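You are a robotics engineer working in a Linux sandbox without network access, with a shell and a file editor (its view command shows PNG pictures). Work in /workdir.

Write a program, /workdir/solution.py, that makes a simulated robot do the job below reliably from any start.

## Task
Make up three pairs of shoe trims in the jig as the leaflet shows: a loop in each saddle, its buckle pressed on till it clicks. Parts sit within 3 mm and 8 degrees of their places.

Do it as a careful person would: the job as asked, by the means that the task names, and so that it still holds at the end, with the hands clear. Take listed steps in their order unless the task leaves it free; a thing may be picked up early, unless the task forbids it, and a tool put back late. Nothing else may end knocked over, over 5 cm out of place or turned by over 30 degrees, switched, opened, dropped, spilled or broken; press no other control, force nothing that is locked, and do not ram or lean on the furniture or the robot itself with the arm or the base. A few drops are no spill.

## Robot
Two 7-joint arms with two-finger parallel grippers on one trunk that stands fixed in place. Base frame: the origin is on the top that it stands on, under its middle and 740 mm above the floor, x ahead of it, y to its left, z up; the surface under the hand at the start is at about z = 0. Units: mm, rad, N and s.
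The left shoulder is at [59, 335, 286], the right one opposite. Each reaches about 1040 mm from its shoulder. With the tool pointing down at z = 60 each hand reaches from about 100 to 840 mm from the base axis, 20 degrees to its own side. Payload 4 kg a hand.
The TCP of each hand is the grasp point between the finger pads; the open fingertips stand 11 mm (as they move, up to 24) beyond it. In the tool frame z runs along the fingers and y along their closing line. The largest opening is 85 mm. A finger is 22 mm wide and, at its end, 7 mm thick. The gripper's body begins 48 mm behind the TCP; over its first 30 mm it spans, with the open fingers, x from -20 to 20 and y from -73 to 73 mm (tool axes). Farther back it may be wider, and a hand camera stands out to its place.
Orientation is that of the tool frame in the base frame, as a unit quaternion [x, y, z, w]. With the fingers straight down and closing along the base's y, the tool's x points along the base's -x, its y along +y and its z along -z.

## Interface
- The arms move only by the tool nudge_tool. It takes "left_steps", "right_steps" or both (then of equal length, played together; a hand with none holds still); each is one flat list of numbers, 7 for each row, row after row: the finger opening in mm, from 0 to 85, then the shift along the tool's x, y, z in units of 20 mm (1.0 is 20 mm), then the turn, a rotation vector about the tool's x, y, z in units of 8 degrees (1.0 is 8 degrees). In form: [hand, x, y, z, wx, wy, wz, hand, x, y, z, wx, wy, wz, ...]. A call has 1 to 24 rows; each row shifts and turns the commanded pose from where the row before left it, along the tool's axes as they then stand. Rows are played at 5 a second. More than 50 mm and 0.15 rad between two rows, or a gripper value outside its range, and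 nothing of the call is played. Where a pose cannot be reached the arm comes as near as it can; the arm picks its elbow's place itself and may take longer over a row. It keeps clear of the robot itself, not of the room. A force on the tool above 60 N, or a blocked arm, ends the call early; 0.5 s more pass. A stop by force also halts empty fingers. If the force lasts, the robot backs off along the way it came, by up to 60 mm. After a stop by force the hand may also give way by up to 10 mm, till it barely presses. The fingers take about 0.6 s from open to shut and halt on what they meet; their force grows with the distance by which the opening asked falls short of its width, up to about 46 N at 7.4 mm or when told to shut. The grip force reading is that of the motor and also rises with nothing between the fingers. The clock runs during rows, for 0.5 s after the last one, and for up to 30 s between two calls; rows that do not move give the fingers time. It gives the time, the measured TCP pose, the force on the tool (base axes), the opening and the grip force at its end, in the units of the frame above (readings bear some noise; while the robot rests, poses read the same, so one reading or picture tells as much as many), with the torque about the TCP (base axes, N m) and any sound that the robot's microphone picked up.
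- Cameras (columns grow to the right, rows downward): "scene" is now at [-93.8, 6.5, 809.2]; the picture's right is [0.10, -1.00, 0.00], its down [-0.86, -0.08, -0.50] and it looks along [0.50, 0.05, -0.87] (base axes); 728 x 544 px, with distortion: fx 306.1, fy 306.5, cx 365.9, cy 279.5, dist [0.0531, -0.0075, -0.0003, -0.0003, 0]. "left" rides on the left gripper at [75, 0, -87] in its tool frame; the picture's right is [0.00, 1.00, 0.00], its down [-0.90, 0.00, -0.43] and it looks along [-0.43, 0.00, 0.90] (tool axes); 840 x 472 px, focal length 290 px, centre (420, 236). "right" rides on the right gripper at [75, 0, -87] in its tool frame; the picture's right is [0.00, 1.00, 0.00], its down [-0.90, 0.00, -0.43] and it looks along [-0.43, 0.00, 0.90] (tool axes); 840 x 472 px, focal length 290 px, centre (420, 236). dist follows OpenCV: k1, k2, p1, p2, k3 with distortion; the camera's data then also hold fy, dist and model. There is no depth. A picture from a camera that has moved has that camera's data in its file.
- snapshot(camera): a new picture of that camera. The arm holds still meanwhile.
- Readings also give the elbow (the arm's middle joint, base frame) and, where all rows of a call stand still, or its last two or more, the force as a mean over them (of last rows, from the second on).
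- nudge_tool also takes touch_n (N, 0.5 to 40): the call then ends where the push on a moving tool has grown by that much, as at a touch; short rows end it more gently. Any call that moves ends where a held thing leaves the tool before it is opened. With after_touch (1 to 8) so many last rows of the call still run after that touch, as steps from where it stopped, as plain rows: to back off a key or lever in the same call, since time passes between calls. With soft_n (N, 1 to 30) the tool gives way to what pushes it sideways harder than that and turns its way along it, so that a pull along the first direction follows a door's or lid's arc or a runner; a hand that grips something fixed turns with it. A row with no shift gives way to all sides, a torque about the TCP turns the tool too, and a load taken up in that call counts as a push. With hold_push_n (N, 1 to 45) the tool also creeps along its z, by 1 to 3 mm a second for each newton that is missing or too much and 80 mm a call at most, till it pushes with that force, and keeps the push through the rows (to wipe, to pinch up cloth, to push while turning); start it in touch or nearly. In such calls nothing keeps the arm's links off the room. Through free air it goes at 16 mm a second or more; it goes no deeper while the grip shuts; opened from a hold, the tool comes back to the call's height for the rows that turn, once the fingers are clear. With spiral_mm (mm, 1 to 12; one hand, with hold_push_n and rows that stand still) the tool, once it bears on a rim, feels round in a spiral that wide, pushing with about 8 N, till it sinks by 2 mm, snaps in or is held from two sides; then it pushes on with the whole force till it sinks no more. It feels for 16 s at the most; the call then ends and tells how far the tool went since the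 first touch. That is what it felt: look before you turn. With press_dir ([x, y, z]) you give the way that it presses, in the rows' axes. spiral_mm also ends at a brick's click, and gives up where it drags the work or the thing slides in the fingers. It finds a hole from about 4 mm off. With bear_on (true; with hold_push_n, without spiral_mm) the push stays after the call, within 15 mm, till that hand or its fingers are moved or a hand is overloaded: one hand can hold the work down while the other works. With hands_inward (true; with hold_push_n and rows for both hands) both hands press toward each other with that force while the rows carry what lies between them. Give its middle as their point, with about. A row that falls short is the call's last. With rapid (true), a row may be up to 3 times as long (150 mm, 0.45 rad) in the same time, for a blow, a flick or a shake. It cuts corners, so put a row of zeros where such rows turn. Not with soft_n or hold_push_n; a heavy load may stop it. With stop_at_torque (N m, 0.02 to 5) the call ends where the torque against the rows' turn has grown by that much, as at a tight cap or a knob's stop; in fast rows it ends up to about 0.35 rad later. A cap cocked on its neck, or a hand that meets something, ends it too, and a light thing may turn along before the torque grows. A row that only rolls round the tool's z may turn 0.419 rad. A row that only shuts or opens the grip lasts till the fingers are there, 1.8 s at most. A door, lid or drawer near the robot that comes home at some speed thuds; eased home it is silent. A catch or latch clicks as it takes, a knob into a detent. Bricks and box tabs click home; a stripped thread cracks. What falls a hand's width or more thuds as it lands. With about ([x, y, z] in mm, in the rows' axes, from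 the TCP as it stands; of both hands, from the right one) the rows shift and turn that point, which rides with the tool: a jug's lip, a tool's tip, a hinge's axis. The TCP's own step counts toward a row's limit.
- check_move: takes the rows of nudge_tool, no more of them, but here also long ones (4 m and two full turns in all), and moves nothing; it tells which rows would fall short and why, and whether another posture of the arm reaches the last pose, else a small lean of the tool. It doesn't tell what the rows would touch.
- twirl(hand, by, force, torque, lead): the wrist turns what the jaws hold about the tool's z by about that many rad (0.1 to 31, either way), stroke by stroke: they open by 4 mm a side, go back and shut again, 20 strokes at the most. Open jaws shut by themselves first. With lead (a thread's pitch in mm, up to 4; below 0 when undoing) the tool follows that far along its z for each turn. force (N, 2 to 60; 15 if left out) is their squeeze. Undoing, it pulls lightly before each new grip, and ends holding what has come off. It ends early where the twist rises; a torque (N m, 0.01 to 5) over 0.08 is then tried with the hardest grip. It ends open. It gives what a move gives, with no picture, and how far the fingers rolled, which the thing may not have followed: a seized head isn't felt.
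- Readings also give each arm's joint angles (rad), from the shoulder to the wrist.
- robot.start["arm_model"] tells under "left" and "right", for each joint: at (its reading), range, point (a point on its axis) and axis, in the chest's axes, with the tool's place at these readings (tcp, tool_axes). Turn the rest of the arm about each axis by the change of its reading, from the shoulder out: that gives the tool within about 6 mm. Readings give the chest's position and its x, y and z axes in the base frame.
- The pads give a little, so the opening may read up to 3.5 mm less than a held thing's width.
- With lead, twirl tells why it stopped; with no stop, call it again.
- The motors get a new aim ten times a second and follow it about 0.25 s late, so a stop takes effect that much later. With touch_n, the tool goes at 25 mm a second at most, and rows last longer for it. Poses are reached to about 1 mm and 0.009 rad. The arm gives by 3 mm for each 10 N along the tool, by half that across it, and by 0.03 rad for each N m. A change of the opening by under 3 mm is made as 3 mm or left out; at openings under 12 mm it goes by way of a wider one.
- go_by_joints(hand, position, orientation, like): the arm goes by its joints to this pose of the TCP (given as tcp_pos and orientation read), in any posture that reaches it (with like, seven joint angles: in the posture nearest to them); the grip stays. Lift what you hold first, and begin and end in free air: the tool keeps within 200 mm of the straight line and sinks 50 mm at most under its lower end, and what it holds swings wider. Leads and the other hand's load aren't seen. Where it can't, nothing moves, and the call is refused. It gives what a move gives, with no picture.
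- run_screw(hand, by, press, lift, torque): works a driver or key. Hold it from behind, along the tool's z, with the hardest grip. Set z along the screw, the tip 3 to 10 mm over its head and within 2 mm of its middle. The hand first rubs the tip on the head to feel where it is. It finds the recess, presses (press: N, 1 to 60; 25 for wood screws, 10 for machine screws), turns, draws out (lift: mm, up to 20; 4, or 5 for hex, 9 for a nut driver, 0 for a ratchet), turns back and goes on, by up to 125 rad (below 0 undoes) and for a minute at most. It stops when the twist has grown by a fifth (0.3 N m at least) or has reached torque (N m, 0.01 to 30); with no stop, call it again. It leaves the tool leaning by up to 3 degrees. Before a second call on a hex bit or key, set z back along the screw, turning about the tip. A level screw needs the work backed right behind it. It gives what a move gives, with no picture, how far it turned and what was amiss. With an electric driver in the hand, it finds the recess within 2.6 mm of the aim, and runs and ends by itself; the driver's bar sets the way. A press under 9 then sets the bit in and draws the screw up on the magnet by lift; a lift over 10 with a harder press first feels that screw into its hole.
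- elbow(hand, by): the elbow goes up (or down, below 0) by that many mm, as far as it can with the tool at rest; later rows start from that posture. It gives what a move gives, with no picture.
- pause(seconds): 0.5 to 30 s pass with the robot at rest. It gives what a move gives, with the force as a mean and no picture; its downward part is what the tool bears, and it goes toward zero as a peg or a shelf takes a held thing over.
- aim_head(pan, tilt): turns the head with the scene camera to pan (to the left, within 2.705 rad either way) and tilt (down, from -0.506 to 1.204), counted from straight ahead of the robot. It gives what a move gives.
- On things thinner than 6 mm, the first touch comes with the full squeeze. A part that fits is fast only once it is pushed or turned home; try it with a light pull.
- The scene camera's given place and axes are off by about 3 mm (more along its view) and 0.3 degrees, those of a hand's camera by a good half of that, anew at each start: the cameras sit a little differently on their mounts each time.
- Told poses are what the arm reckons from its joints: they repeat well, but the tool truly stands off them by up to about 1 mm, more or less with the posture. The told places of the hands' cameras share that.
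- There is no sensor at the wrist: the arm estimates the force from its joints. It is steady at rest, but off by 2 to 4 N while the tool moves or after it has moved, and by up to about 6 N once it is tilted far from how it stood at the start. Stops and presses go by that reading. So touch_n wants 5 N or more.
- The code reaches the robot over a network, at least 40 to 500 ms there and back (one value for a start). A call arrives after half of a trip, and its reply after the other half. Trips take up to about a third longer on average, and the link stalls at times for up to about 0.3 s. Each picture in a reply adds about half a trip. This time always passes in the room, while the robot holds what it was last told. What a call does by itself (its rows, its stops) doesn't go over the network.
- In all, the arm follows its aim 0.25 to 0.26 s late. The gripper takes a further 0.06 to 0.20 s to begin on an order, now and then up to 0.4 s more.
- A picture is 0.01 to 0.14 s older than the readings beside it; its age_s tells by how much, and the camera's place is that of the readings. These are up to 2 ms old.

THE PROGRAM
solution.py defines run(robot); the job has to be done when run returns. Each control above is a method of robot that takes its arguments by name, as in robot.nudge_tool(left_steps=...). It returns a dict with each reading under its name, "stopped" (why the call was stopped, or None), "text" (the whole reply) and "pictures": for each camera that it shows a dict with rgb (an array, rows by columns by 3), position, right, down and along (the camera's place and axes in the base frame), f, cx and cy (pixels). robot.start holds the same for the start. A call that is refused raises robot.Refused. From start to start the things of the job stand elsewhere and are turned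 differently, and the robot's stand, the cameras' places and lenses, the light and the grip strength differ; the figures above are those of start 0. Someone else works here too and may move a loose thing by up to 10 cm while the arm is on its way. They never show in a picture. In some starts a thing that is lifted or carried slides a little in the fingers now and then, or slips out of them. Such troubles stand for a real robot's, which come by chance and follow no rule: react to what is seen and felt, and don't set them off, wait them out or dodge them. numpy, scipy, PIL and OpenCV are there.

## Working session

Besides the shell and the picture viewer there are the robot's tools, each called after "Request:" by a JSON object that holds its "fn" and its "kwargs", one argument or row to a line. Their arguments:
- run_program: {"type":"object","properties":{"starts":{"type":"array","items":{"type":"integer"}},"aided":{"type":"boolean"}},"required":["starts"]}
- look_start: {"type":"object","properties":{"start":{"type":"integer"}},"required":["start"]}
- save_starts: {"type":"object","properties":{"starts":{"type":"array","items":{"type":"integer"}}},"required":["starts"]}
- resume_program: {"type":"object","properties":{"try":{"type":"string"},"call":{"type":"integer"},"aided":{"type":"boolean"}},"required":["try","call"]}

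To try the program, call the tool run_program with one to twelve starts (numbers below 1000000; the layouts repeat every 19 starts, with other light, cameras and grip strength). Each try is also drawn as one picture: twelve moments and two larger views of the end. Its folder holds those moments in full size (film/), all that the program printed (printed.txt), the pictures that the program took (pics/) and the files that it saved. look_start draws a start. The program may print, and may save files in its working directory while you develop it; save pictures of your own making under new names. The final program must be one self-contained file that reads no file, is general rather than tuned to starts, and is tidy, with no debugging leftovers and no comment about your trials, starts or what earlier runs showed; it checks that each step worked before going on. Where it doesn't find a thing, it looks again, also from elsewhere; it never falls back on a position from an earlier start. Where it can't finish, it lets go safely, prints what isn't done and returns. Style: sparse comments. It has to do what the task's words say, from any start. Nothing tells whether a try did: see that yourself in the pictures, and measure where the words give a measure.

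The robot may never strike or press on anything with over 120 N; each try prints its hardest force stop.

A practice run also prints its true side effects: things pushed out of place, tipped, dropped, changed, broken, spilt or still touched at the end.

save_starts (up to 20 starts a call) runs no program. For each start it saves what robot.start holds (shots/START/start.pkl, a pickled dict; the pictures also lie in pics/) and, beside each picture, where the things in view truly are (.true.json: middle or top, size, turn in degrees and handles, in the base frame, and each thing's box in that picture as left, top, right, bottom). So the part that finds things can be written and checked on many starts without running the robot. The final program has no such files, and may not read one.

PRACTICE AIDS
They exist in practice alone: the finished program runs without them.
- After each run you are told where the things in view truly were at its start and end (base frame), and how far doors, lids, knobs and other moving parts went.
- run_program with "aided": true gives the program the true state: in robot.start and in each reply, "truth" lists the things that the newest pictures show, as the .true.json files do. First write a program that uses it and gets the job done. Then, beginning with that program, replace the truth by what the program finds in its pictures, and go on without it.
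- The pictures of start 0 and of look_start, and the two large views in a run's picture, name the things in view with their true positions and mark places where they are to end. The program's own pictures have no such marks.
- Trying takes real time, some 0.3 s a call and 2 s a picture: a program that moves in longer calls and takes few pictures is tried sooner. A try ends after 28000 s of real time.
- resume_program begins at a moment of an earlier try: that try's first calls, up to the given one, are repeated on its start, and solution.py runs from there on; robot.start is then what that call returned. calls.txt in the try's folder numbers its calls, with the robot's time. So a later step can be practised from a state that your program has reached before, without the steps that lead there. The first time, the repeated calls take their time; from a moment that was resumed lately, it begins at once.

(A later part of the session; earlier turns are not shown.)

```bash
cd /workdir; cat src/p7_plan.py
```

```text
# ---------------------------------------------------------------- planning

DOWN, HALF_TURN = spin(Y, np.pi), spin(Z, np.array([0, np.pi]))
ACROSS = 29
REGRASP = 5


def grips(axis, width, rim, spots, depths, skews):
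    """Ways to pinch a part across this axis: tool poses in its frame, their widths and their costs."""
    g = grid(range(len(spots)), np.arange(0, 360, 6) * DEG, depths, (0, np.pi), np.array(skews) * DEG)
    spots, tip, skew = spots[g[:, 0].astype(int)], fingertip(width), g[:, 4]
    aside = width / 2 * np.sin(abs(skew))
    tools = (pose(spots, g[:, 1:2] * axis) @ spin(Z, np.pi / 2 * axis[0]) @ DOWN @ spin(X, skew)
             @ pose((g[:, 2] + aside - tip)[:, None] * Z, g[:, 3:4] * Z))
    contact = moved(inv(tools), rim)
    hold = (np.clip((tip - contact[..., 2] - aside[:, None]) / (max(depths) / 3), 0, 1) * (abs(contact[..., 0]) < 11)).sum(1)
    cost = 4 * np.maximum(0, 1 - hold / 20) + .04 * norm(spots[:, :2]) + 5 * abs(skew)
    return tools[hold > 7], np.full((hold > 7).sum(), width), cost[hold > 7]


BUCKLE_RIM = grid(np.r_[-11:-5:.5, 5.5:11.5:.5], (0,), (.9,))
GRIPS = {
    LOOP: [np.concatenate(column) for column in zip(
        grips(Y, ACROSS, loop_arch(np.arange(-32, 33), 0, 1.4), loop_arch(np.array([0, 7, -7, 14, -14, 21, -21]), 0, 1.4),
              (3.5, 5.5, 7.8, 11), (0, 15, -15)),
        grips(Y, ACROSS, loop_arch(np.arange(-32, 33), 0, 1.4), grid((20, -20), (0,), (-7, -8.5)), (5.5, 7.8), (0,)),
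        grips(X, 65.6, grid((0,), range(-14, 15), (-3.4,)), grid((0,), (0, 6, -6), (-3.4,)), (1, 2, 4, 7, 11), (0, 8, -8, 16, -16)))],
    BUCKLE: [np.concatenate(column) for column in zip(
        grips(Y, ACROSS, BUCKLE_RIM, np.array([.9 * Z]), (2.8, 3.6, 6), (0, 12, -12)),
        grips(Y, ACROSS, BUCKLE_RIM, grid((5, -5, 8, -8), (0,), (-7.6, -8.2, -8.8)), (3.6,), (0,)),
        grips(X, 55.2, grid((0,), range(-5, 6), (-3,)), np.array([-3 * Z]), (5.5, 8, 11), (0, 8, -8, 16, -16)))],
}
PLAIN_GRIPS = spin(Y, np.array([-6, 0, 6]) * DEG) @ DOWN @ pose(-23.5 * Z)


def lean(tools):
    return np.arccos(np.clip(-tools[..., 2, 2], -1, 1))


def upward(tools):
    """The steepest direction in which the hand can move without its fingers closing in on what is between them."""
    return unit(Z - tools[..., 2, 1, None] * tools[..., :3, 1])


def lowest(poses, points):
    return (poses[..., 2, :3] @ points.T).min(-1) + poses[..., 2, 3]


TILTS = pose(turn=np.concatenate([np.outer((0, 25, -25, 50, -50), X), np.outer((25, -25, 50, -50, 62, -62), Y)]) * DEG)


def ways_to_lie(shape, face):
    """Poses in which the part may be let go over the origin, so that it comes to lie with that turn."""
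    skin = turned(face, shape.skin)
    touching = turned(TILTS, skin)[..., 2] < lowest(TILTS, skin)[:, None] + .05
    feet = touching @ skin / touching.sum(1, keepdims=True)
    return pose(feet * [1, 1, 0]) @ TILTS @ pose(-feet) @ face


def hand_points(opening):
    return np.concatenate([fingers(opening), HAND_BODY])


def posture(arm, tools, above):
    """The best posture for hovering from which the arm can also go down to the tool pose, and its cost."""
    (low, cost), (high, extra) = arm.postures(tools), arm.postures(above)
    cost = np.where(abs(high - low).max(-1) < 1, cost + .3 * extra + .15 * arm.travel(high), np.inf)
    return np.take_along_axis(high, cost.argmin(-1)[..., None, None], -2)[..., 0, :], cost.min(-1)


class Planner:
    """Weighs up how to take one part and where to put it: into its saddle, or on the table for a better grip."""

    def __init__(self, room, arms, item, saddle, failures):
        self.room, self.arms, self.item, self.saddle, self.failures = room, arms, item, saddle, failures
        self.shape = item.shape
        self.heights = room.heights([item, room.seated.get((LOOP, saddle))])
        self.grown = [cv2.dilate(self.heights, disc(radius)) for radius in (1, 3)]
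        self.lies, self.stages = np.concatenate([ways_to_lie(self.shape, face) for face in spin(X, [0, np.pi])]), None
        self.at_best = {arm: self.seating(arm, PLAIN_GRIPS)[1].min() for arm in arms}

    def tightness(self, tools, *openings):
        """A cost for how closely the hand passes other things; infinite where it would run into them."""
        digits = moved(tools, np.concatenate([fingertips(opening) for opening in openings[:-1]] + [fingers(openings[-1])]))
        body = moved(tools, HAND_BODY)
        exact, close, roomy = (gap(heights, digits) for heights in (self.heights, *self.grown))
        cost = .6 * np.clip(1.2 - roomy, 0, 4) + 2.5 * np.clip(.6 - close, 0, 3) + 4 * np.maximum(0, -exact)
        cost += 4 * (np.minimum(gap(self.room.clutter, digits), gap(self.room.clutter, body)) < 0)
        return np.where((exact > -2.5) & (gap(self.grown[1], body) > 4), cost, np.inf)

    def distrust(self, arm, tools):
        """A cost for being like a move that has failed before."""
        cost = np.zeros(tools.shape[:-2])
        for name, T in self.failures:
            apart = norm(tools[..., :3, 3] - T[:3, 3]) / 40 + norm(norm(tools[..., :3, :3] - T[:3, :3])) / .6
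            cost += (name == arm.name) * 4 * np.exp(-apart ** 2)
        return np.minimum(cost, 8)

    def access(self, arm, tools, opening, along, load=None):
        """Hovering postures for these tool poses, and the cost of getting there."""
        points = hand_points(opening) if load is None else np.concatenate([hand_points(opening), load])
        above = self.room.hover(tools, points, along)
        q, cost = posture(arm, tools, above)
        cost = cost + self.distrust(arm, tools) + np.maximum(0, -arm.side * tools[..., 1, 3] - 60) / 60
        return q, np.where(gap(self.room.ceiling, moved(above, points)) > 0, cost, np.inf)

    def seating(self, arm, grips):
        """For each grip and both ways round: the hovering posture and the cost of going straight into the saddle."""
        tools = self.room.seat(self.shape, self.saddle) @ HALF_TURN @ grips[:, None]
        fits = (abs(grips[:, 1, 1]) > .9) & (lean(grips) < (26 if self.shape is LOOP else 13) * DEG)
        cost = 2 * lean(grips) + 6 * abs(grips[:, 1, 2]) + .03 * abs(grips[:, 0, 3] + grips[:, 0, 2] * 20)
        if self.shape is BUCKLE:
            # Fingertips that reach below the buckle would meet the loop before the prongs do.
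            overhang = -lowest(grips, fingertips(ACROSS))
            fits, cost = fits & (overhang < 3.8), cost + 2 * np.maximum(0, overhang - 2)
        q, costs = np.zeros((len(grips), 2, 7)), np.full((len(grips), 2), np.inf)
        if fits.any():
            q[fits], costs[fits] = self.access(arm, tools[fits], ACROSS, Z, self.shape.box * [1, 1, 0] + 32 * Z)
            costs[fits] += cost[fits, None] + self.tightness(tools[fits], ACROSS, 40)
        return q, costs

    def suits(self, arm, grip):
        """Whether this grip is good enough to seat the part with."""
        return grip is not None and self.seating(arm, grip[None])[1].min() < min(self.at_best.values()) + 2 * REGRASP

    def laying(self, grips, width, slack=0):
        """For each grip and each way to lie on the table: its cost, and how far the part has to fall."""
        tools = self.lies @ grips[:, None]
        fall = np.maximum(0, np.maximum(1 - lowest(tools, fingertips(width)), 24 - 3 * slack - lowest(tools, HAND_BODY)))
        up = self.lies[:, 2, 2]
        cost = REGRASP * (1 + .5 * np.arccos(abs(up)) ** 2 + 2.7 * (up < 0)) + lean(tools) + .25 * fall + min(*self.at_best.values(), 20)
        return np.where((lean(tools) < (80 + slack) * DEG) & (fall < 8 + slack), cost, np.inf), fall

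    def free_places(self):
        """Places on bare table, and what it costs to take the part further from there if it lies face up or face down."""
        bare = (np.maximum(self.heights, self.room.clutter) == 0).astype('u1')
        spots = grid(range(140, 500, 20), range(AREA[2], AREA[3], 20), (0,))
        space = cv2.distanceTransform(bare, cv2.DIST_L2, 5)[index(spots)]
        way = .002 * (norm(spots - self.item.pose[:3, 3]) + norm(spots - self.room.jig[:3, 3])) + .03 * np.maximum(0, 65 - space)
        way += sum(2.5 * np.exp(-(norm((spots - trace.pose[:3, 3])[:, :2]) / 60) ** 2) for trace in self.room.traces[:-1] if trace.like(self.item))
        best = [i for i in np.argsort(way) if space[i] > 42 and i % 2 == 0][:90]
        places = (pose(spots[best])[:, None] @ spin(Z, np.arange(0, 360, 30) * DEG)).reshape(-1, 4, 4)
        seaters, costs = [arm for arm in self.arms if self.at_best[arm] < np.inf] or self.arms, []
        for arms, grip in ((seaters, pose(Z * 28) @ DOWN @ HALF_TURN), (self.arms, pose([[25, 0, 23]], Y * 62 * DEG) @ DOWN)):
            tools = places[:, None] @ grip
            onward = np.min([self.access(arm, tools, 41, Z)[1] for arm in arms], 0) + self.tightness(tools, 41)
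            costs.append(way[best].repeat(12) + onward.min(1))
        return places, *costs

    def staging(self, arm, grip, width, slack=0):
        """The best way to lay down a part held like this: (cost, tool pose, hovering posture, where the part ends)."""
        self.stages = self.stages or self.free_places()
        places, face_up, face_down = self.stages
        options = [(np.inf, None, None, None)]
        (costs,), (falls,) = self.laying(grip[None], width, slack)
        for i in np.argsort(costs)[:min(3, np.isfinite(costs).sum())]:
            flipped = self.lies[i, 2, 2] < 0
            tools = pose(falls[i] * Z) @ places @ self.lies[i] @ grip
            q, access = self.access(arm, tools, width, upward(tools), moved(inv(grip), self.shape.box))
            total = costs[i] + (face_down if flipped else face_up) + access + self.tightness(tools, width, width + 12)
            k = total.argmin()
            options.append((total[k], tools[k], q[k], places[k] @ self.lies[len(TILTS) * flipped]))
        return min(options, key=lambda option: option[0])

    def grips(self):
        """The usual grips; for a buckle that has tumbled between two saddles also lengthwise ones in line with the jig."""
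        T, jig = self.item.pose, self.room.jig
        if self.shape is LOOP or abs(T[:3, 0] @ jig[:3, 0]) < .9 or self.item.distance(jig) > 125:
            return GRIPS[self.shape]
        g = grid((0,), range(-8, 9), (-.5, 1, 2.5, 5), (90 * DEG, -90 * DEG))
        middle = pose([*T[:2, 3], lowest(T, BUCKLE.skin) + fingertip(55.2)], Z * yaw(jig))
        extra = inv(T) @ middle @ pose(g[:, :3], g[:, 3:] * Z) @ DOWN, np.full(len(g), 55.2), 2 + .2 * abs(g[:, 1]) + .5 * g[:, 2]
        return [np.concatenate(column) for column in zip(GRIPS[BUCKLE], extra)]

    def rough_grips(self):
        """For a part that lies awkwardly: pinches from above on whatever of it stands highest, across it or on its faces."""
        g = grid(np.arange(0, 360, 15), (0, 20, -20, 35, -35), (0, 15, -15, 30, -30)) * DEG
        axes = inv(self.item.pose) @ pose(self.item.pose[:3, 3]) @ spin(Z, g[:, 0]) @ spin(Y, g[:, 1]) @ spin(X, g[:, 2]) @ DOWN
        (x, y, z), found = np.moveaxis(moved(inv(axes), self.shape.skin[::13]), -1, 0), []
        for aside, depth in itertools.product((0, 8, -8, 16, -16, 23, -23), (5, 7.5, 11)):
            strip = abs(x - aside) < 11
            tip = np.where(strip, z, 99).min(1) + depth
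            held = (abs(x - aside) < 12) & (z < tip[:, None])
            edges = np.array([np.where(held, sign * y, -99).max(1) for sign in (1, -1)])
            bites = [np.where(held & (sign * y > edge[:, None] - 1.2), tip[:, None] - z, 0).max(1) for sign, edge in zip((1, -1), edges)]
            width = np.maximum(4 * np.round(edges.sum(0) / 4), 4)
            bite = np.where(width < 14, np.minimum(depth / 2, 40 * held.mean(1)), np.min(bites, 0))
            grips = axes @ pose(np.column_stack([np.full(len(g), aside), (edges[0] - edges[1]) / 2, tip - fingertip(width)]))
            ok = (bite > 2) & (width < 72) & (held.mean(1) > .04)
            found.append((grips[ok], width[ok], np.maximum(0, 5.5 - bite[ok]) + .03 * abs(aside)))
        return [np.concatenate(column) for column in zip(*found)]

    def grasp(self, arms, bias):
        """The best way to take the part: (arm, grip, width, opening, hovering posture), or None."""
        return self.best_of(arms, bias, *self.grips()) or self.best_of(arms, bias, *self.rough_grips())

    def best_of(self, arms, bias, grips, widths, costs):
        options = []
        for width, margin in itertools.product(np.unique(widths), (6.5, 4, 2.5)):
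            chosen = (widths == width) & (lean(self.item.pose @ grips) < 62 * DEG)
            some, opening = grips[chosen], width + 2 * margin
            tools = self.item.pose @ some
            cost = costs[chosen] + lean(tools) + .25 * (6.5 - margin) + self.tightness(tools, width, width + margin, opening)
            laid = self.laying(some, width)[0].min(1)
            kept = np.argsort(cost + laid)[:min(np.isfinite(cost + laid).sum(), 900)]
            some, tools, cost, laid = some[kept], tools[kept], cost[kept], laid[kept]
            for arm in arms if len(some) else ():
                q, access = self.access(arm, tools, opening, upward(tools))
                direct = self.seating(arm, some)[1].min(1) if width == ACROSS else np.full(len(some), np.inf)
                for i in np.flatnonzero(access < np.inf):
                    options.append((cost[i] + access[i] + bias(arm), direct[i], laid[i] + 1, (arm, some[i], width, opening, q[i])))
        options.sort(key=lambda option: option[0] + min(option[1:3]))
        best, weighed = (np.inf, None), []
        for cost, direct, laid, plan in options:
            if cost + min(direct, laid) > best[0] - .3 or len(weighed) > 25:
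                break
            arm, grip, width = plan[:3]
            if direct > laid and not any(arm is other and norm(grip[:3, :3] - like[:3, :3]).max() < .15 for other, like in weighed):
                weighed.append((arm, grip))
                direct = min(direct, self.staging(arm, grip, width)[0])
            best = min(best, (cost + direct, plan), key=lambda option: option[0])
        return best[1]

    def shove(self, arm):
        """The best way to push the part into the open with the shut fingers: (start, end, hovering posture), or None."""
        skin, steps = moved(self.item.pose, self.shape.skin[::29]), np.arange(0, 220, 4)
        centre, floor = self.item.pose[:3, 3], skin[:, 2].min()
        core, fixed = centre + (skin - centre) * [.6, .6, 1] + Z * 2, self.room.heights(self.room.loose)
        obstacles, pushes = np.maximum(self.grown[0], self.room.clutter), []
        space = np.minimum(cv2.distanceTransform((self.grown[1] == 0).astype('u1'), cv2.DIST_L2, 3), 10)
        if space[index(skin)].min() == 10:
            return None
        for heading in spin(Z, np.arange(0, 360, 2) * DEG):
            shifts = steps[:, None, None] * heading[:3, 0]
            way = (gap(fixed, core + shifts) > 0) & (gap(self.room.clutter, skin + shifts + Z * 9) > 0)
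            room = space[index(skin + shifts)].mean(1)
            costs = np.where(room == 10, steps / 60, 12 - .4 * room + abs(steps - 50) / 60)
            behind = ((skin - centre) @ heading[:3, 0]).min() - 15
            furthest = np.flatnonzero(self.room.may_drag(self.item, shifts[:, 0]))[-1]
            for aside in (0, 3, -3, 6, -6, 9, -9) if steps[furthest] > 15 else ():
                tool = pose([*centre[:2], floor + 1.2 + fingertip(0)]) @ heading @ pose([behind, aside, 0]) @ DOWN
                hand = moved(tool, hand_points(0)) + shifts
                ends = np.flatnonzero(np.cumprod(way & (gap(obstacles, hand) > 0)) * (steps > 15) * (room >= room[0]))
                if len(ends):
                    end = ends[costs[ends].argmin()]
                    cost = costs[end] + .1 * abs(aside) + (gap(self.grown[1], hand[:end]) < 0).mean()
                    pushes += [(cost, start, pose(shifts[min(end, furthest), 0]) @ start) for start in tool @ HALF_TURN]
        if not pushes:
            return None
        cost, starts, ends = map(np.array, zip(*pushes))
        q, access = self.access(arm, starts, 0, Z)
        cost += access + posture(arm, ends, starts)[1]
        return (starts[cost.argmin()], ends[cost.argmin()], q[cost.argmin()]) if cost.min() < np.inf else None
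```

```bash
cd /workdir; cat src/p8_job.py
```

```text
# ---------------------------------------------------------------- the job

SEARCH = np.array([(0, 0, 0), (0, 0, 0), (1.4, 0, 0), (-1.4, 0, 0), (0, 1.4, 0), (0, -1.4, 0)])
PRESS_OPENING = 24
# Tool poses for pressing, in the buckle's frame. Leaning about the centre of its arch keeps both fingertips on it.
PRESSES = (pose(-63 * Z) @ spin(Y, np.arange(-8, 9, 2) * DEG)[:, None] @ pose(67 * Z) @ spin(Z, np.pi / 2) @ HALF_TURN @ DOWN
           @ pose(-Z * fingertip(PRESS_OPENING))).reshape(-1, 4, 4)


class Stuck(Exception):
    pass


class Job:
    def __init__(self, robot):
        self.robot = robot
        self.arms = [Arm(robot, 'left'), Arm(robot, 'right')]
        self.active, self.room = None, None
        self.failures, self.misses, self.doubts, self.unseen, self.snapped = [], [], [], [], set()
        self.surveys, self.stale = 0, True

    # ---- getting about

    def clear(self, arm):
        points = np.concatenate([hand_points(arm.opening), arm.load])
        return lambda tools: gap(self.room.ceiling, moved(tools, points)) > 0

    def reach(self, arm, tools, cost):
        """Go to the cheapest of these tool poses that can be reached."""
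        q, costs = arm.postures(tools)
        costs = costs + .5 * arm.travel(q) + np.where(self.clear(arm)(tools), cost, np.inf)[:, None]
        for _ in range(8):
            i, j = np.unravel_index(costs.argmin(), costs.shape)
            if costs[i, j] == np.inf:
                break
            if arm.swing(q[i, j], self.clear(arm)):
                return True
            costs = costs + 3 * np.exp(-norm(q - q[i, j]) ** 2)
        return False

    def park(self, arm):
        places = pose(grid((210, 300), (590 * arm.side,), (300,)))[:, None] @ spin(Z, np.arange(0, 360, 30) * DEG) @ DOWN
        return self.reach(arm, places.reshape(-1, 4, 4), 0)

    def use(self, arm):
        if arm is not self.active:
            self.park(next(other for other in self.arms if other is not arm))
            self.room.jig = self.room.jig if arm.jig is None else arm.jig
        self.active = arm
        return arm

    def nearer(self, point):
        return self.arms[0 if point[1] > self.room.jig[1, 3] / 2 else 1]

    # ---- looking

    def look(self, arm, target, distance, seen=(), twist=0, facing=Z):
        """A picture of the target, from a direction unlike those of the views already seen. None if there is no way."""
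        g = grid(np.array([0, 14, 28, 40]) * DEG, np.arange(0, 360, 30) * DEG, np.arange(0, 360, 30) * DEG, (1, 1.3))
        g = g[(g[:, 0] > 0) | (g[:, 1] == 0)]
        rays = pose(target) @ spin(Z, g[:, 1]) @ spin(Y, np.pi - g[:, 0]) @ spin(Z, g[:, 2]) @ pose(-Z * distance * g[:, 3:])
        tools = rays @ spin(X, -14 * DEG) @ inv(CAMERA)
        cost = .7 * lean(tools) + g[:, 0] + 5 * (g[:, 3] - 1) + 6 * np.maximum(0, .7 - abs(rays[:, :3, 2] @ facing))
        for view in seen:
            apart = np.arccos(np.clip(rays[:, :3, 2] @ unit(target - view.camera[:3, 3]), -1, 1))
            cost += 4 * np.exp(-apart / (20 * DEG)) + twist * np.maximum(0, rays[:, :3, 0] @ view.camera[:3, 0]) ** 2
        sight = target + (rays[:, None, :3, 3] - target) * np.linspace(.3, 1, 15)[:, None]
        cost[gap(self.room.ceiling, sight + 45 * Z) < 0] = np.inf
        return arm.view() if self.reach(self.use(arm), tools, cost) else None

    def looks(self, arm, target, distance, count, seen=(), **wishes):
        views = list(seen)
        for _ in range(count):
            view = self.look(arm, target, distance, views, **wishes)
            views += [view] if view else []
        return views

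    def scene(self, pan=None):
        if pan is not None:
            self.robot.aim_head(pan=pan, tilt=1.05)
        view = View(self.robot.snapshot(camera='scene')['pictures']['scene'], Lens())
        view.lens.learn_table([view])
        return view

    def find_jig(self):
        for pan in (None, 0, .5, -.5):
            scene = self.scene(pan)
            (score, jig), = spot_fixture(JIG, [scene], (60, 600, -650, 650), 2, np.arange(-45, 46, 3) * DEG)
            if score > .36:
                self.room = Room(scene, jig)
                # The white arms look like leaflets, so look again with them out of the way.
                if all([self.park(arm) for arm in self.arms]):
                    self.room.find_walls(self.scene(0))
                return
        raise Stuck('the jig was not found')

    def calibrate(self, arm):
        """Learn how the hand's camera sits, from views of the jig."""
        views, jig = [], self.room.jig
        for count in (4, 2, 2):
            views = self.looks(arm, jig[:3, 3] + 25 * Z, 210, count, views, twist=2)
            if len(views) < 3:
                continue
            arm.lens.offset = np.eye(4)
            yaws = yaw(jig) + np.arange(-4, 5) * DEG
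            found, score = calibrate(arm.lens, views, spot_fixture(JIG, views, around(jig, 150), 1.5, yaws)[0][1])
            if score > .5:
                self.room.jig = arm.jig = found
                return views
        raise Stuck(f'the {arm.name} hand camera could not make out the jig')

    def survey(self):
        """Look over the table round the jig and note all that lies there. Each round looks from other places."""
        middle = int(self.room.jig[1, 3])
        shift, height = ((0, 320), (60, 270), (-70, 270))[self.surveys % 3]
        area, views = (20, 580, max(middle - 560, -800), min(middle + 560, 800)), []
        spots = grid((150, 380), middle + shift + np.arange(-400, 401, 200), (10,))
        for arm in sorted(self.arms, key=lambda arm: arm is not self.active):
            own = self.calibrate(arm) if arm.jig is None else []
            todo = [spot for spot in spots if self.nearer(spot) is arm]
            while todo:
                todo.sort(key=lambda spot: -norm(spot - arm.tool[:3, 3]))
                own += self.looks(arm, todo.pop(), height, 1)
            for trace in self.room.traces[-1:]:
                own += self.looks(arm, trace.pose[:3, 3] * [1, 1, 0], 230, 2 * (self.nearer(trace.pose[:3, 3]) is arm))
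            if arm.lens.table is None:
                arm.lens.learn_table(own)
            views += own
        self.room.find_rests(views, area)
        self.room.find_parts(views, area)
        self.room.find_clutter(views, area)
        self.surveys, self.stale = self.surveys + 1, False

    def inspect(self, arm, item):
        """Look at the part closely until its pose is certain. False if it isn't there."""
        shape, views, seen = item.shape, [], Item(item.shape, item.colour, item.pose, 0)
        for count in (2, 3, 4):
            face = seen.pose[:3, 2]
            views = [view for view in views if abs(unit((view.camera - seen.pose)[:3, 3]) @ face) > .3]
            views = self.looks(arm, item.pose[:3, 3], 185, count - len(views), views, facing=face)
            if len(views) > 1:
                seen.pose, seen.score = fit_part(shape, item.colour, views, item.pose)
                if self.room.trust(seen) < .3 or (seen.score > shape.sure and (shape is LOOP or seen.pose[2, 2] > .99)):
                    break
        if self.room.trust(seen) < .72 or self.room.phantom(seen):
            self.doubts.append(item)
            self.room.loose.remove(item)
            self.stale |= item.score > .72 * shape.sure
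            return False
        self.room.jig = adjusted(arm.jig, views)
        self.room.follow_rests(views, item)
        item.pose, item.score = seen.pose, seen.score
        self.room.settle(item, views)
        return True

    def unmoved(self, arm, item):
        """A last look before gripping. If that misses a part for the second time in the same place, the view is to blame."""
        T, score = best_fit(item.shape, item.colour, [arm.view()], item.pose @ NUDGES, (((4, 3, 2, 2), 1),), PLANAR)
        if score > .35 * min(item.score, item.shape.sure) and item.distance(T) < 3.5:
            return True
        self.unseen.append(item.pose)
        return any(item.distance(T) < 5 for T in self.unseen[:-1])

    def sits(self, item, saddle, views=()):
        """Whether the part is seen to be in its place."""
        for count in (max(0, 2 - len(views)), 1, 1):
            views = self.looks(self.active, self.room.seat(item.shape, saddle)[:3, 3], 185, count, views)
            if len(views) > 1:
                self.room.jig = adjusted(self.active.jig, views)
                starts = self.room.seat(item.shape, saddle) @ NUDGES
                item.pose, score = best_fit(item.shape, item.colour, views, starts, (((4, 3, 3, 2, 2), 1),), LEVEL)
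                if score > .55 * item.shape.sure and self.room.in_place(item, saddle):
                    return True
        self.stale = True
        return False

    def audit(self):
        """Look over the jig; whatever is no longer in its place has to be found and seated again."""
        seated = self.room.seated
        views = self.looks(self.nearer(self.room.jig[:3, 3]), self.room.jig[:3, 3] + 30 * Z, 200, 3, twist=2)
        for shape, saddle in itertools.product((BUCKLE, LOOP), range(len(SADDLES))):
            item, near = seated.get((shape, saddle)), best_views(views, self.room.seat(shape, saddle))
            if item and (shape is BUCKLE or not self.room.covered(saddle)) and not self.sits(item, saddle, near):
                del seated[shape, saddle]

    def held(self, arm, item, grip):
        """Look at the part in the hand. Gives the view and the grip as seen, which is None if the hand is empty."""
        view, shape, stages = arm.view(), item.shape, (((6, 4, 3), 6), ((3, 2, 2), 1))
        if not arm.holding:
            return view, None
        if arm.width < 20 or (shape is BUCKLE and lean(grip) > 45 * DEG):
            return view, grip
        if shape is BUCKLE:
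            # One view hardly tells a buckle's depth, and so near the fingertips it can only slide along its length.
            starts = arm.tool @ inv(grip) @ pose(grid((0, 3, -3, 7, -7), (0,), (0,)))
            T, score = best_fit(shape, item.colour, [view], starts, stages, PLANAR)
            return view, inv(T) @ arm.tool if score > .3 * shape.sure else grip
        slides = pose(grid((0, 4, -4, 9, -9), (0,), (0, 4, -4)))[:, None] @ spin(Y, np.array([0, 12, -12]) * DEG)
        starts = arm.tool @ pose(Z * 22) @ slides.reshape(-1, 4, 4) @ pose(Z * -22) @ inv(grip)
        shape = shape.squeezed(abs(grip[:2, 1]).argmax(), arm.width)
        kept, kept_score = best_fit(shape, item.colour, [view], starts[:1], (((3, 2, 2), 1),), PLANAR)
        T, score = best_fit(shape, item.colour, [view], starts, stages, PINCHED if abs(grip[1, 1]) > .99 else FREE)
        return view, inv(T if score > max(1.03 * kept_score, .4 * shape.sure) else kept) @ arm.tool

    # ---- handling

    def planner(self, item, saddle):
        return Planner(self.room, self.arms, item, saddle, self.failures)

    def fail(self, arm, tool):
        self.failures.append((arm.name, tool))
        return False

    def withdraw(self, arm):
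        points = np.concatenate([hand_points(arm.opening), arm.load])
        return arm.slide(self.room.hover(arm.aim, points, upward(arm.aim)), step=12)

    def release(self, arm, opening):
        arm.grip(min(85, opening))
        arm.load, arm.aim = arm.load[:0], arm.tool
        self.withdraw(arm)

    def descend(self, arm, tool, beyond=0):
        """Bring the hand down to this pose, or a little beyond, until it touches. Gives how far above it the hand stands then."""
        arm.slide(pose(upward(tool) * 16) @ tool, step=10, touch_n=15)
        arm.slide(pose(upward(tool) * -beyond) @ tool, step=2, touch_n=6)
        return arm.tool[2, 3] - tool[2, 3]

    def shove(self, arm, item, saddle):
        """Push a part that can't be gripped to where there is room for the fingers."""
        plan = self.planner(item, saddle).shove(arm)
        if plan:
            start, end, q = plan
            self.use(arm).grip(0)
            if arm.swing(q, self.clear(arm)) and arm.can_slide(start):
                if self.descend(arm, start) < 2 and arm.can_slide(end):
                    arm.slide(end, step=8, touch_n=12)
                    item.pose = pose((arm.tool - start)[:3, 3]) @ item.pose
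                    self.room.trace(item, item.pose)
                    arm.slide(pose(-5 * unit((end - start)[:3, 3])) @ arm.aim)
                self.withdraw(arm)
            self.fail(arm, start)
        return plan

    def pick(self, item, saddle):
        """Take the part up. Gives (arm, grip, width), or something false."""
        def plan(arms):
            return self.planner(item, saddle).grasp(arms, lambda arm: .3 * (arm is not self.active))

        arm = (plan(self.arms) or [self.nearer(item.pose[:3, 3])])[0]
        for turn in range(3):
            if not self.inspect(arm, item):
                return None
            chosen = (turn > 0 and plan([arm])) or (turn < 2 and plan(self.arms))
            if not chosen or chosen[0] is arm:
                break
            arm = chosen[0]
        if not chosen or sum(item.distance(T) < 25 for T in self.misses) % 3 == 2:
            self.misses.append(item.pose)
            if any(self.shove(other, item, saddle) for other in sorted(self.arms, key=lambda other: other is not arm)):
                return None
        if not chosen:
            self.doubts.append(item)
            return None
        _, grip, width, opening, q = chosen
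        tool = item.pose @ grip
        self.use(arm).grip(opening)
        if not arm.swing(q, self.clear(arm)) or not arm.can_slide(tool):
            return self.fail(arm, tool)
        if not self.unmoved(arm, item):
            return None
        self.room.trace(item, tool)
        if self.descend(arm, tool) < 3:
            grip = inv(item.pose) @ arm.tool
            squeeze = width if width < 22 else 12 if item.shape is BUCKLE else 6 if width < 40 else 9
            arm.grip(width - squeeze)
            if arm.holding and arm.width < width + 3 and (width < 22 or arm.width > width - 8):
                arm.load = moved(inv(grip), item.shape.box)
                self.withdraw(arm)
                return arm, grip, width
        self.release(arm, opening)
        self.misses.append(item.pose)
        return self.fail(arm, tool)

    def lay_aside(self, arm, item, grip, width, saddle):
        """Put the part on bare table, to be taken again in a better way."""
        planner = self.planner(item, saddle)
        for _ in range(5):
            cost, tool, q, place = planner.staging(arm, grip, width, slack=5)
            if cost == np.inf or not arm.holding:
                break
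            if arm.swing(q, self.clear(arm)) and arm.can_slide(tool):
                if self.descend(arm, tool, 3) < 8 and arm.holding:
                    item.pose = place
                    return self.release(arm, width + 12)
                self.withdraw(arm)
            self.fail(arm, tool)
        self.put_back(arm, item, grip, width)

    def put_back(self, arm, item, grip, width):
        tool = item.pose @ grip
        above = self.room.hover(tool, np.concatenate([hand_points(arm.opening), arm.load]), upward(tool))
        if not arm.holding:
            arm.load, self.stale = arm.load[:0], True
        elif self.reach(arm, above[None], 0):
            self.descend(arm, tool, 3)
            self.release(arm, width + 8)
        else:
            self.put_down(arm)
        self.fail(arm, tool)

    def put_down(self, arm):
        """Set what the hand holds on whatever is under it."""
        arm.slide(pose(-Z * moved(arm.tool, arm.load)[:, 2].min()) @ arm.aim, step=5, touch_n=6)
        self.release(arm, arm.width + 12)
        self.stale = True

    def aim(self, arm, item, grip, saddle):
        """From above the saddle: the grip as it now is, and the tool pose that seats the part."""
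        view, grip = self.held(arm, item, grip)
        if grip is None:
            return None, None
        self.room.jig = adjusted(arm.jig, [view])
        tools = self.room.seat(item.shape, saddle) @ HALF_TURN @ grip
        return grip, tools[(tools[:, :3, 0] @ arm.tool[:3, 0]).argmax()]

    def insert(self, arm, shape, saddle, tool):
        """Lower the held part into its place; a buckle then feels for the slots with its prongs."""
        arm.sounds.clear()
        height = self.descend(arm, tool, 3)
        if shape is LOOP or not arm.holding:
            return height < 2.5 and arm.holding
        if not -2 < height < 6:
            return False
        arm.push(10, rows=3, spiral_mm=4)
        if arm.clicked():
            self.snapped.add(saddle)
        return True

    def deliver(self, arm, item, grip, width, saddle):
        """Put the held part into its saddle if the grip allows that, else on the table. True in the first case."""
        planner = self.planner(item, saddle)
        taken, grip = grip, self.held(arm, item, grip)[1]

        def good():
            # One view can't tell how a buckle that has slid now sits in the fingers.
            return (width == ACROSS and planner.suits(arm, grip)
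                    and (item.shape is LOOP or norm(inv(grip)[:3, 3] - inv(taken)[:3, 3]) < 2.2))

        for offset in SEARCH:
            if not good():
                break
            (q,), (cost,) = planner.seating(arm, grip[None])
            if not arm.swing(q[cost.argmin()], self.clear(arm)):
                grip = grip if arm.holding else None
                self.fail(arm, arm.tool_at(q[cost.argmin()]))
                continue
            grip, tool = self.aim(arm, item, grip, saddle)
            if not good():
                break
            if not arm.can_slide(tool):
                self.fail(arm, tool)
            elif self.insert(arm, item.shape, saddle, pose(turned(self.room.jig, offset)) @ tool):
                self.release(arm, 40)
                return True
            else:
                self.withdraw(arm)
        if arm.holding and grip is not None:
            self.lay_aside(arm, item, grip, width, saddle)
        else:
            arm.load, self.stale = arm.load[:0], True
        return False

    def press(self, saddle):
        """Press the buckle with both fingertips, harder and harder. True if it clicks."""
        for arm in sorted(self.arms, key=lambda arm: arm is not self.active):
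            self.use(arm).grip(PRESS_OPENING)
            tools = self.room.seat(BUCKLE, saddle) @ PRESSES
            q, cost = posture(arm, tools, self.room.hover(tools, hand_points(PRESS_OPENING), Z))
            for i in np.argsort(cost + 20 * lean(tools))[:min(4, np.isfinite(cost).sum())]:
                if arm.swing(q[i], self.clear(arm)) and arm.can_slide(tools[i]):
                    arm.sounds.clear()
                    self.descend(arm, tools[i], 3)
                    for force in (14, 22, 30, 38, 45):
                        if not arm.clicked() and abs(arm.tool[2, 3] - tools[i, 2, 3]) < 5:
                            arm.push(force)
                    arm.push(2)
                    self.withdraw(arm)
                    if arm.clicked():
                        self.snapped.add(saddle)
                    return arm.clicked()
        return False

    # ---- the whole

    def doubted(self, item):
        return sum(other.shape is item.shape and item.distance(other.pose) < 20 for other in self.doubts)

    def choose(self, shape, colour):
        """The most promising loose part of this kind; one that lies on the jig comes first."""
        def promise(item):
            on_jig = item.score > .8 * shape.sure and item.distance(self.room.jig) < 115
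            return min(item.score / shape.sure, 1) + .002 * item.pose[2, 3] - .2 * self.doubted(item) + .4 * on_jig

        for _ in range(3):
            if self.stale:
                self.survey()
                if self.room.traces and self.room.traces[-1].distance(self.room.jig) < 200:
                    self.audit()
            items = [item for item in self.room.loose if item.shape is shape and item.colour == colour and promise(item) > .2]
            if items:
                return max(items, key=promise)
            self.stale = True
        return None

    def attempt(self, item, saddle):
        """One try at getting the part into its place."""
        if not self.room.in_place(item, saddle) or (item.shape is BUCKLE and saddle not in self.snapped):
            taken = self.pick(item, saddle)
            if not taken:
                return False
            delivered = self.deliver(taken[0], item, *taken[1:], saddle)
            self.room.trace(item, taken[0].tool)
            if not delivered:
                return False
        return self.sits(item, saddle) and (item.shape is LOOP or saddle in self.snapped or self.press(saddle))

    def clear_away(self, item):
        """Take a part off the jig, where it hinders another."""
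        saddle = (self.room.waiting(item.shape, item.colour) or [0])[0]
        taken = self.pick(item, saddle)
        if taken:
            self.lay_aside(taken[0], item, *taken[1:], saddle)
            self.room.trace(item, taken[0].tool)

    def fill(self, shape, saddle):
        room = self.room
        for _ in range(14):
            item = self.choose(shape, WANTED[shape][saddle % 3])
            if item is None or (shape is BUCKLE and (LOOP, saddle) not in room.seated):
                return
            hindrances = [other for other in room.loose
                          if other is not item and room.in_the_way(other, shape, saddle) and self.doubted(other) < 3]
            known = len(room.traces)
            if hindrances:
                self.clear_away(hindrances[0])
            elif min(self.planner(item, saddle).at_best.values()) == np.inf:
                return
            elif self.attempt(item, saddle):
                room.loose.remove(item)
                room.seated[shape, saddle] = item
                del room.traces[known:]
                self.failures.clear()
                return

    def missing(self, shapes=(LOOP, BUCKLE)):
        seated = self.room.seated if self.room else {}
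        return [key for key in itertools.product(shapes, range(len(SADDLES))) if key not in seated]

    def work(self):
        self.find_jig()
        for shapes in ((LOOP,), (LOOP, BUCKLE)):
            for _ in range(3):
                for shape, saddle in self.missing(shapes):
                    if shape is LOOP or (LOOP, saddle) in self.room.seated:
                        self.fill(shape, saddle)
                self.audit()
                if not self.missing(shapes):
                    break

    def finish(self):
        for arm in self.arms if self.room else ():
            if len(arm.load):
                self.put_down(arm)
            self.park(arm)


def run(robot):
    job = Job(robot)
    for step in (job.work, job.finish):
        try:
            step()
        except Exception as trouble:
            print(f'Had to stop: {trouble!r}')
    for shape, saddle in job.missing():
        print(f'Not done: the {WANTED[shape][saddle % 3]} {shape.name} of the {("far", "near")[saddle // 3]} row.')
    if not job.missing():
        print('All six trims are made up.')
```

```bash
cd /workdir; cat src/p1_geom.py src/p2_view.py src/p3_shapes.py
```

```text
"""Make up three pairs of shoe trims: a loop into each saddle of the jig, then a buckle onto each loop.

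Lengths are in mm, poses are 4 x 4 matrices in the base frame, and most helpers work on stacks of them.
"""
import copy
import itertools

import cv2
import numpy as np
from scipy.interpolate import CubicSpline
from scipy.ndimage import grey_opening
from scipy.spatial.transform import Rotation

X, Y, Z = np.eye(3)
DEG = np.pi / 180


# ---------------------------------------------------------------- poses

def pose(shift=(0, 0, 0), turn=(0, 0, 0)):
    """The pose with this translation and rotation vector."""
    shift, turn = np.broadcast_arrays(np.asarray(shift, float), np.asarray(turn, float))
    T = np.zeros(shift.shape[:-1] + (4, 4))
    T[..., :3, :3] = Rotation.from_rotvec(turn.reshape(-1, 3).copy()).as_matrix().reshape(T[..., :3, :3].shape)
    T[..., :3, 3], T[..., 3, 3] = shift, 1
    return T


def spin(axis, angle):
    return pose(turn=np.asarray(angle)[..., None] * axis)


def frame(x, y, z, origin):
    T = np.zeros(np.shape(x)[:-1] + (4, 4))
    T[..., :3, :], T[..., 3, 3] = np.stack(np.broadcast_arrays(x, y, z, origin), -1), 1
    return T


def inv(T):
    return np.linalg.inv(T)


def moved(T, points):
    return points @ np.swapaxes(T[..., :3, :3], -1, -2) + T[..., None, :3, 3]


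def turned(T, vectors):
    return vectors @ np.swapaxes(T[..., :3, :3], -1, -2)


def rotvec(T):
    return Rotation.from_matrix(T[:3, :3]).as_rotvec()


def yaw(T):
    return np.arctan2(T[1, 0], T[0, 0])


def norm(v):
    return np.linalg.norm(v, axis=-1)


def unit(v):
    return v / np.maximum(norm(v), 1e-9)[..., None]


def dot(a, b):
    return (a * b).sum(-1)


def grid(*axes):
    return np.array(list(itertools.product(*axes)), float)


# ---------------------------------------------------------------- pictures

AREA = (-120, 680, -820, 820)
CAMERA = frame(Y, unit(np.array([-.9027, 0, -.4303])), unit(np.array([-.4303, 0, .9027])), np.array([75, 0, -87.4]))


def fingertip(opening):
    """How far the fingertips stand beyond the TCP."""
    return np.interp(opening, [0, 15, 29, 40, 55, 70, 85], [23.8, 24.1, 23.5, 22.3, 19.9, 16.2, 10.8])


def cells(area, step):
    return np.stack(np.meshgrid(np.arange(area[0], area[1], step), np.arange(area[2], area[3], step), indexing='ij'), -1)


def within(value, low, high, soft):
    return np.clip(np.minimum(value - low, high - value) / soft + .5, 0, 1)


# Each colour is a range of redness, yellowness and lightness, as logarithms and relative to the table.
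COLOURS = {
    'red': lambda r, y, l: within(r, .42, 9, .2) * within(y, -9, .2, .15),
    'tan': lambda r, y, l: within(r - .35 * y, .02, .1, .03) * within(y, .11, .36, .06) * within(l, -.8, 9, .2),
    'black': lambda r, y, l: within(r, -.1, .12, .08) * within(y - .6 * r, -.3, -.03, .07) * within(l, -9, -.45, .4),
    'gold': lambda r, y, l: within(y - 1.3 * r, .16, 9, .12) * within(r, -.03, .45, .05),
    'silver': lambda r, y, l: within(r, -.12, .1, .06) * within(y - .3 * r, -.25, -.025, .04) * within(l, -.35, 9, .25),
    'table': lambda r, y, l: within(r, -.06, .06, .03) * within(y, -.05, .07, .03) * within(l, -.6, .45, .2),
}


class Lens:
    """What is learnt about one camera: how it sits on its mount, and the colour it gives the table."""

    def __init__(self):
        self.offset, self.table = np.eye(4), None

    def learn_table(self, views):
        tops = [view.from_above(view.rgb, (80, 460, -550, 550), 5, 0) for view in views]
        colours = np.concatenate([top[known] for top, known in tops]).astype(float)
        colours = colours[colours.max(1) < 1.55 * colours.min(1)]
        self.table = np.median(colours, 0)
        for _ in range(4):
            self.table = colours[(abs(np.log((colours + 1) / self.table)) < .2).all(1)].mean(0)


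class View:
    def __init__(self, picture, lens, opening=None):
        self.rgb, self.lens, self.opening = picture['rgb'], lens, opening
        self.told = frame(*(np.array(picture[k], float) for k in ('right', 'down', 'along', 'position')))
        self.focal = np.array([picture['f'], picture.get('fy', picture['f'])])
        self.centre = np.array([picture['cx'], picture['cy']]) - .5
        self.radial = picture.get('dist', (0, 0))[:2]
        self.image = cv2.GaussianBlur(self.rgb.astype('f4'), (0, 0), .6)
        self.likenesses = {}

    def likeness(self, colour):
        """How like this colour each pixel is, from 0 to 255."""
        if colour not in self.likenesses:
            r, g, b = np.moveaxis(np.log((self.image + 3) / self.lens.table.astype('f4')), -1, 0)
            self.likenesses[colour] = (255 * COLOURS[colour](r - g, g - b, g)).astype('u1')
        return self.likenesses[colour]

    @property
    def camera(self):
        return self.told @ self.lens.offset

    def pixels(self, points):
        p = moved(inv(self.camera), points)
        a = p[..., :2] / np.maximum(p[..., 2:], 1)
        r2 = np.minimum(dot(a, a), 4)[..., None]
        return self.centre + self.focal * a * (1 + self.radial[0] * r2 + self.radial[1] * r2 ** 2)

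    def shows(self, uv):
        """Which pixels lie in the picture and clear of the fingers."""
        ok = ((uv > 4) & (uv < np.array(self.rgb.shape[1::-1]) - 5)).all(-1)
        if self.opening is None:
            return ok
        tip = moved(inv(CAMERA), np.array([[11, 0, fingertip(self.opening)]]))[0]
        a = (uv - self.centre) / self.focal
        between = (abs(a[..., 0]) < (self.opening / 2 + 1) / 135) & (a[..., 1] < .5)
        return ok & ((a[..., 1] < tip[1] / tip[2] - .015) | between)

    def sample(self, image, uv):
        flat = uv.reshape(-1, uv.shape[-2], 2).astype('f4')
        out = cv2.remap(image, flat, None, cv2.INTER_LINEAR, borderMode=cv2.BORDER_REPLICATE)
        return out.reshape(uv.shape[:-1] + image.shape[2:])

    def from_above(self, image, area, step, z):
        """The image as it would look from straight above if all lay at height z, and where that is known."""
        xy = cells(area, step)
        uv = self.pixels(np.dstack([xy, np.full(xy.shape[:2], z)]))
        return self.sample(image, uv), self.shows(uv)


# ---------------------------------------------------------------- shapes

def mirrored(items):
    """Pairs of points together with their mirror images in x and in y."""
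    return np.concatenate([np.array(items, float) * [sx, sy, 1] for sx in (1, -1) for sy in (1, -1)])


def rectangle(x0, x1, y0, y1, z):
    corners = np.array([[x0, y0, z], [x1, y0, z], [x1, y1, z], [x0, y1, z]], float)
    return np.stack([corners, np.roll(corners, -1, 0)], 1)


def dotted(lines, spacing):
    """Points along straight lines, and the direction at each."""
    points, tangents = [], []
    for a, b in lines:
        n = max(1, round(norm(b - a) / spacing))
        points.append(a + (b - a) * (np.arange(n)[:, None] + .5) / n)
        tangents.append(np.tile(unit(b - a), (n, 1)))
    return np.concatenate(points), np.concatenate(tangents)


class Fixture:
    """A thing made of boxes that stands on the table and is recognised by its upper edges.

    Edges above a given height run anticlockwise round something bright.
    """

    def __init__(self, boxes, lines, levels, bright_above=np.inf):
        self.boxes, self.levels = np.sort(boxes, 1), levels
        self.points, self.tangents = dotted(lines, 6)
        self.bright = self.points[:, 2] > bright_above
        self.sides, self.firmness = np.ones((1, len(self.points)), bool), 1e9

    def hides(self, eye, points):
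        ray, eye = (points - eye)[..., None, :] + 1e-9, eye[..., None, :]
        a, b = (self.boxes[:, 0] + .3 - eye) / ray, (self.boxes[:, 1] - .3 - eye) / ray
        enter, leave = np.minimum(a, b).max(-1), np.maximum(a, b).min(-1)
        return ((enter < leave) & (enter < .995)).any(-1)

    def outline(self, eye):
        return self.points, self.tangents, ~self.hides(eye, self.points)


SADDLES = grid((44, -44), (64, 0, -64), (0,))
SADDLE_BOXES = mirrored([[(35.2, -1, 0), (37.4, 19.1, 33)], [(25.4, 17, 0), (37.4, 19.1, 33)], [(25.4, -1, 0), (37.4, 19.1, 26)],
                         [(-1, -1, 0), (26, 9.9, 26)], [(11, -1, 0), (22, 8.8, 30.2)]])
SADDLE_RIMS = np.concatenate([rectangle(x - 1.1, x + 1.1, -17, 17, 33)[1::2] for x in (36.3, -36.3)]
                             + [rectangle(x - 4.6, x + 4.6, y - 1.05, y + 1.05, 33)[::2] for x, y in grid((30, -30), (18.05, -18.05))])
JIG = Fixture(np.concatenate([[[(-106, -100, 0), (93, 100, 12)]]] + [SADDLE_BOXES + s for s in SADDLES]),
              np.concatenate([rectangle(-105.9, 93.1, -99.7, 99.7, 11.3), rectangle(-102.6, -86.5, -60, 60, 12.5)]
                             + [SADDLE_RIMS + s for s in SADDLES]), levels=(12, 33), bright_above=12)
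REST = Fixture(np.array([[(-95, -80, 0), (95, 80, 6)]] + [[(-88, y - 9, 0), (88, y + 9, 18)] for y in (-60, 0, 60)], float),
               np.concatenate([rectangle(-95, 95, -79.7, 79.7, 5.5)] + [rectangle(-88, 88, y - 8.8, y + 8.8, 17.8) for y in (-60, 0, 60)]),
               levels=(6, 18))


class Part:
    """A small part, recognised by the outline of its rims. Its length lies along x and its face looks along z.

    Each rim point has a tangent, an outward direction, and a cross-section: half width, half height and rounding.
    """

    def __init__(self, name, rims, face, skin, firmness, seat, sure):
        self.name, self.face, self.skin, self.firmness, self.seat, self.sure = name, face, skin, firmness, seat, sure
        self.points, tangents, outward, self.sections = (np.concatenate([np.broadcast_to(rim[k], rim[0].shape) for rim in rims])
                                                         for k in range(4))
        self.tangents = unit(tangents)
        self.outward = unit(outward - dot(outward, self.tangents)[:, None] * self.tangents)
        self.upward = np.cross(self.tangents, self.outward)
        outer = (dot(self.outward, self.points) > 9) & (norm(self.points) > 11.6)
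        self.sides = (np.array([X, -X, Y, -Y]) @ self.outward.T > .7) & outer
        self.box, self.bright = grid(*zip(skin.min(0), skin.max(0))), np.zeros(len(self.points), bool)

    def squeezed(self, axis, width):
        """The part as it looks when it is pinched to this width along that axis."""
        part, scale = copy.copy(self), np.ones(3)
        scale[axis] = min(1, width / np.ptp(self.skin[:, axis]))
        part.points, part.face = self.points * scale, self.face * scale
        return part

    def outline(self, eye):
        """The outline as seen from there, with tangents that all run the same way round."""
        normal = unit(np.cross(self.tangents, eye - self.points))
        side = np.sign(dot(normal, self.outward))[..., None]
        facing = np.sign(dot(eye - self.points, self.upward))[..., None]
        wide, high, rounding = self.sections.T[..., None]
        points = self.points + wide * self.outward + high * facing * self.upward + rounding * side * normal
        return points, -self.tangents * side, np.ones(points.shape[:-1], bool)


def loop_arch(x, y=0, lower=0):
    x, y = np.broadcast_arrays(x, y)
    return np.stack([x, y, 6 - 6.2 * (x / 30) ** 2 - .4 * (x / 30) ** 4 - lower], -1)


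def loop_shape():
    x = np.linspace(-29, 29, 17)
    sides = [(loop_arch(x, s * 14.52, 1.35), loop_arch(x + .1) - loop_arch(x), s * Y, (0, 1.3, 0)) for s in (1, -1)]
    ends = [(grid((s * 30.3,), np.linspace(-12, 12, 8), (-3.4,)), Y, s * X, (0, 0, 2.5)) for s in (1, -1)]
    face = loop_arch(*grid(np.linspace(-26, 26, 7), (-10, -4, 4, 10)).T, 1.3)
    top = loop_arch(*grid(np.linspace(-32.8, 32.8, 95), np.linspace(-14.5, 14.5, 43)).T)
    under = np.where(abs(top[:, :1]) > 27, top * [1, 1, 0] - 6 * Z, top - 2.7 * Z)
    return Part('loop', sides + ends, face, np.concatenate([top, under]), firmness=300, seat=32, sure=.65)


def buckle_shape():
    knots = np.array([(25.1, 0), (24.45, 4.5), (21, 8.6), (15, 11.2), (9, 11.95), (4, 11.17), (0, 11)])
    knots = np.concatenate([knots, knots[-2::-1] * [-1, 1]])
    curve = CubicSpline(np.arange(25), np.concatenate([knots, knots[-2::-1] * [1, -1]]), bc_type='periodic')

    def arch(xy):
        return np.column_stack([xy, 1.5 - 4.65 * (xy[:, 0] / 25) ** 2])

    u = np.arange(.3, 24, .6)
    centre, tangents = arch(curve(u)), unit(arch(curve(u + .01)) - arch(curve(u - .01)))
    outward, inner = np.cross(tangents, Z), abs(centre[:, 0]) > 11
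    rims = [(centre, tangents, outward, (.35, 0, 2.05)), (centre[inner], tangents[inner], -outward[inner], (.35, 0, 2.05))]
    for s in (1, -1):
        rims += [(grid((s * 10.5,), (-4, -1.5, 1.5, 4), (2.6,)), Y, s * X, 0), (grid((-9, -6, 6, 9), (s * 5.55,), (3.1,)), X, s * Y, 0),
                 (grid((s * 3.6,), (-7.3, 7.3), (2.9,)), Y, s * X, 0)]
    plate = arch(np.concatenate([curve(np.arange(0, 24, .1)) * [1.1, 1.21] * k for k in np.linspace(0, 1, 40)]))
    ridges = arch(grid(range(-9, 10), range(-4, 5))) + 3 * Z
    skin = np.concatenate([plate + 2.3 * Z, ridges, np.maximum(plate - 1.5 * Z, [-99, -99, -4.65])])
    return Part('buckle', rims, centre + Z, skin, firmness=10, seat=38, sure=.45)


LOOP, BUCKLE = loop_shape(), buckle_shape()

# The leaflet's colours for the jig's three columns, from left to right as seen from its label.
WANTED = {LOOP: ('tan', 'black', 'red'), BUCKLE: ('black', 'silver', 'gold')}
```

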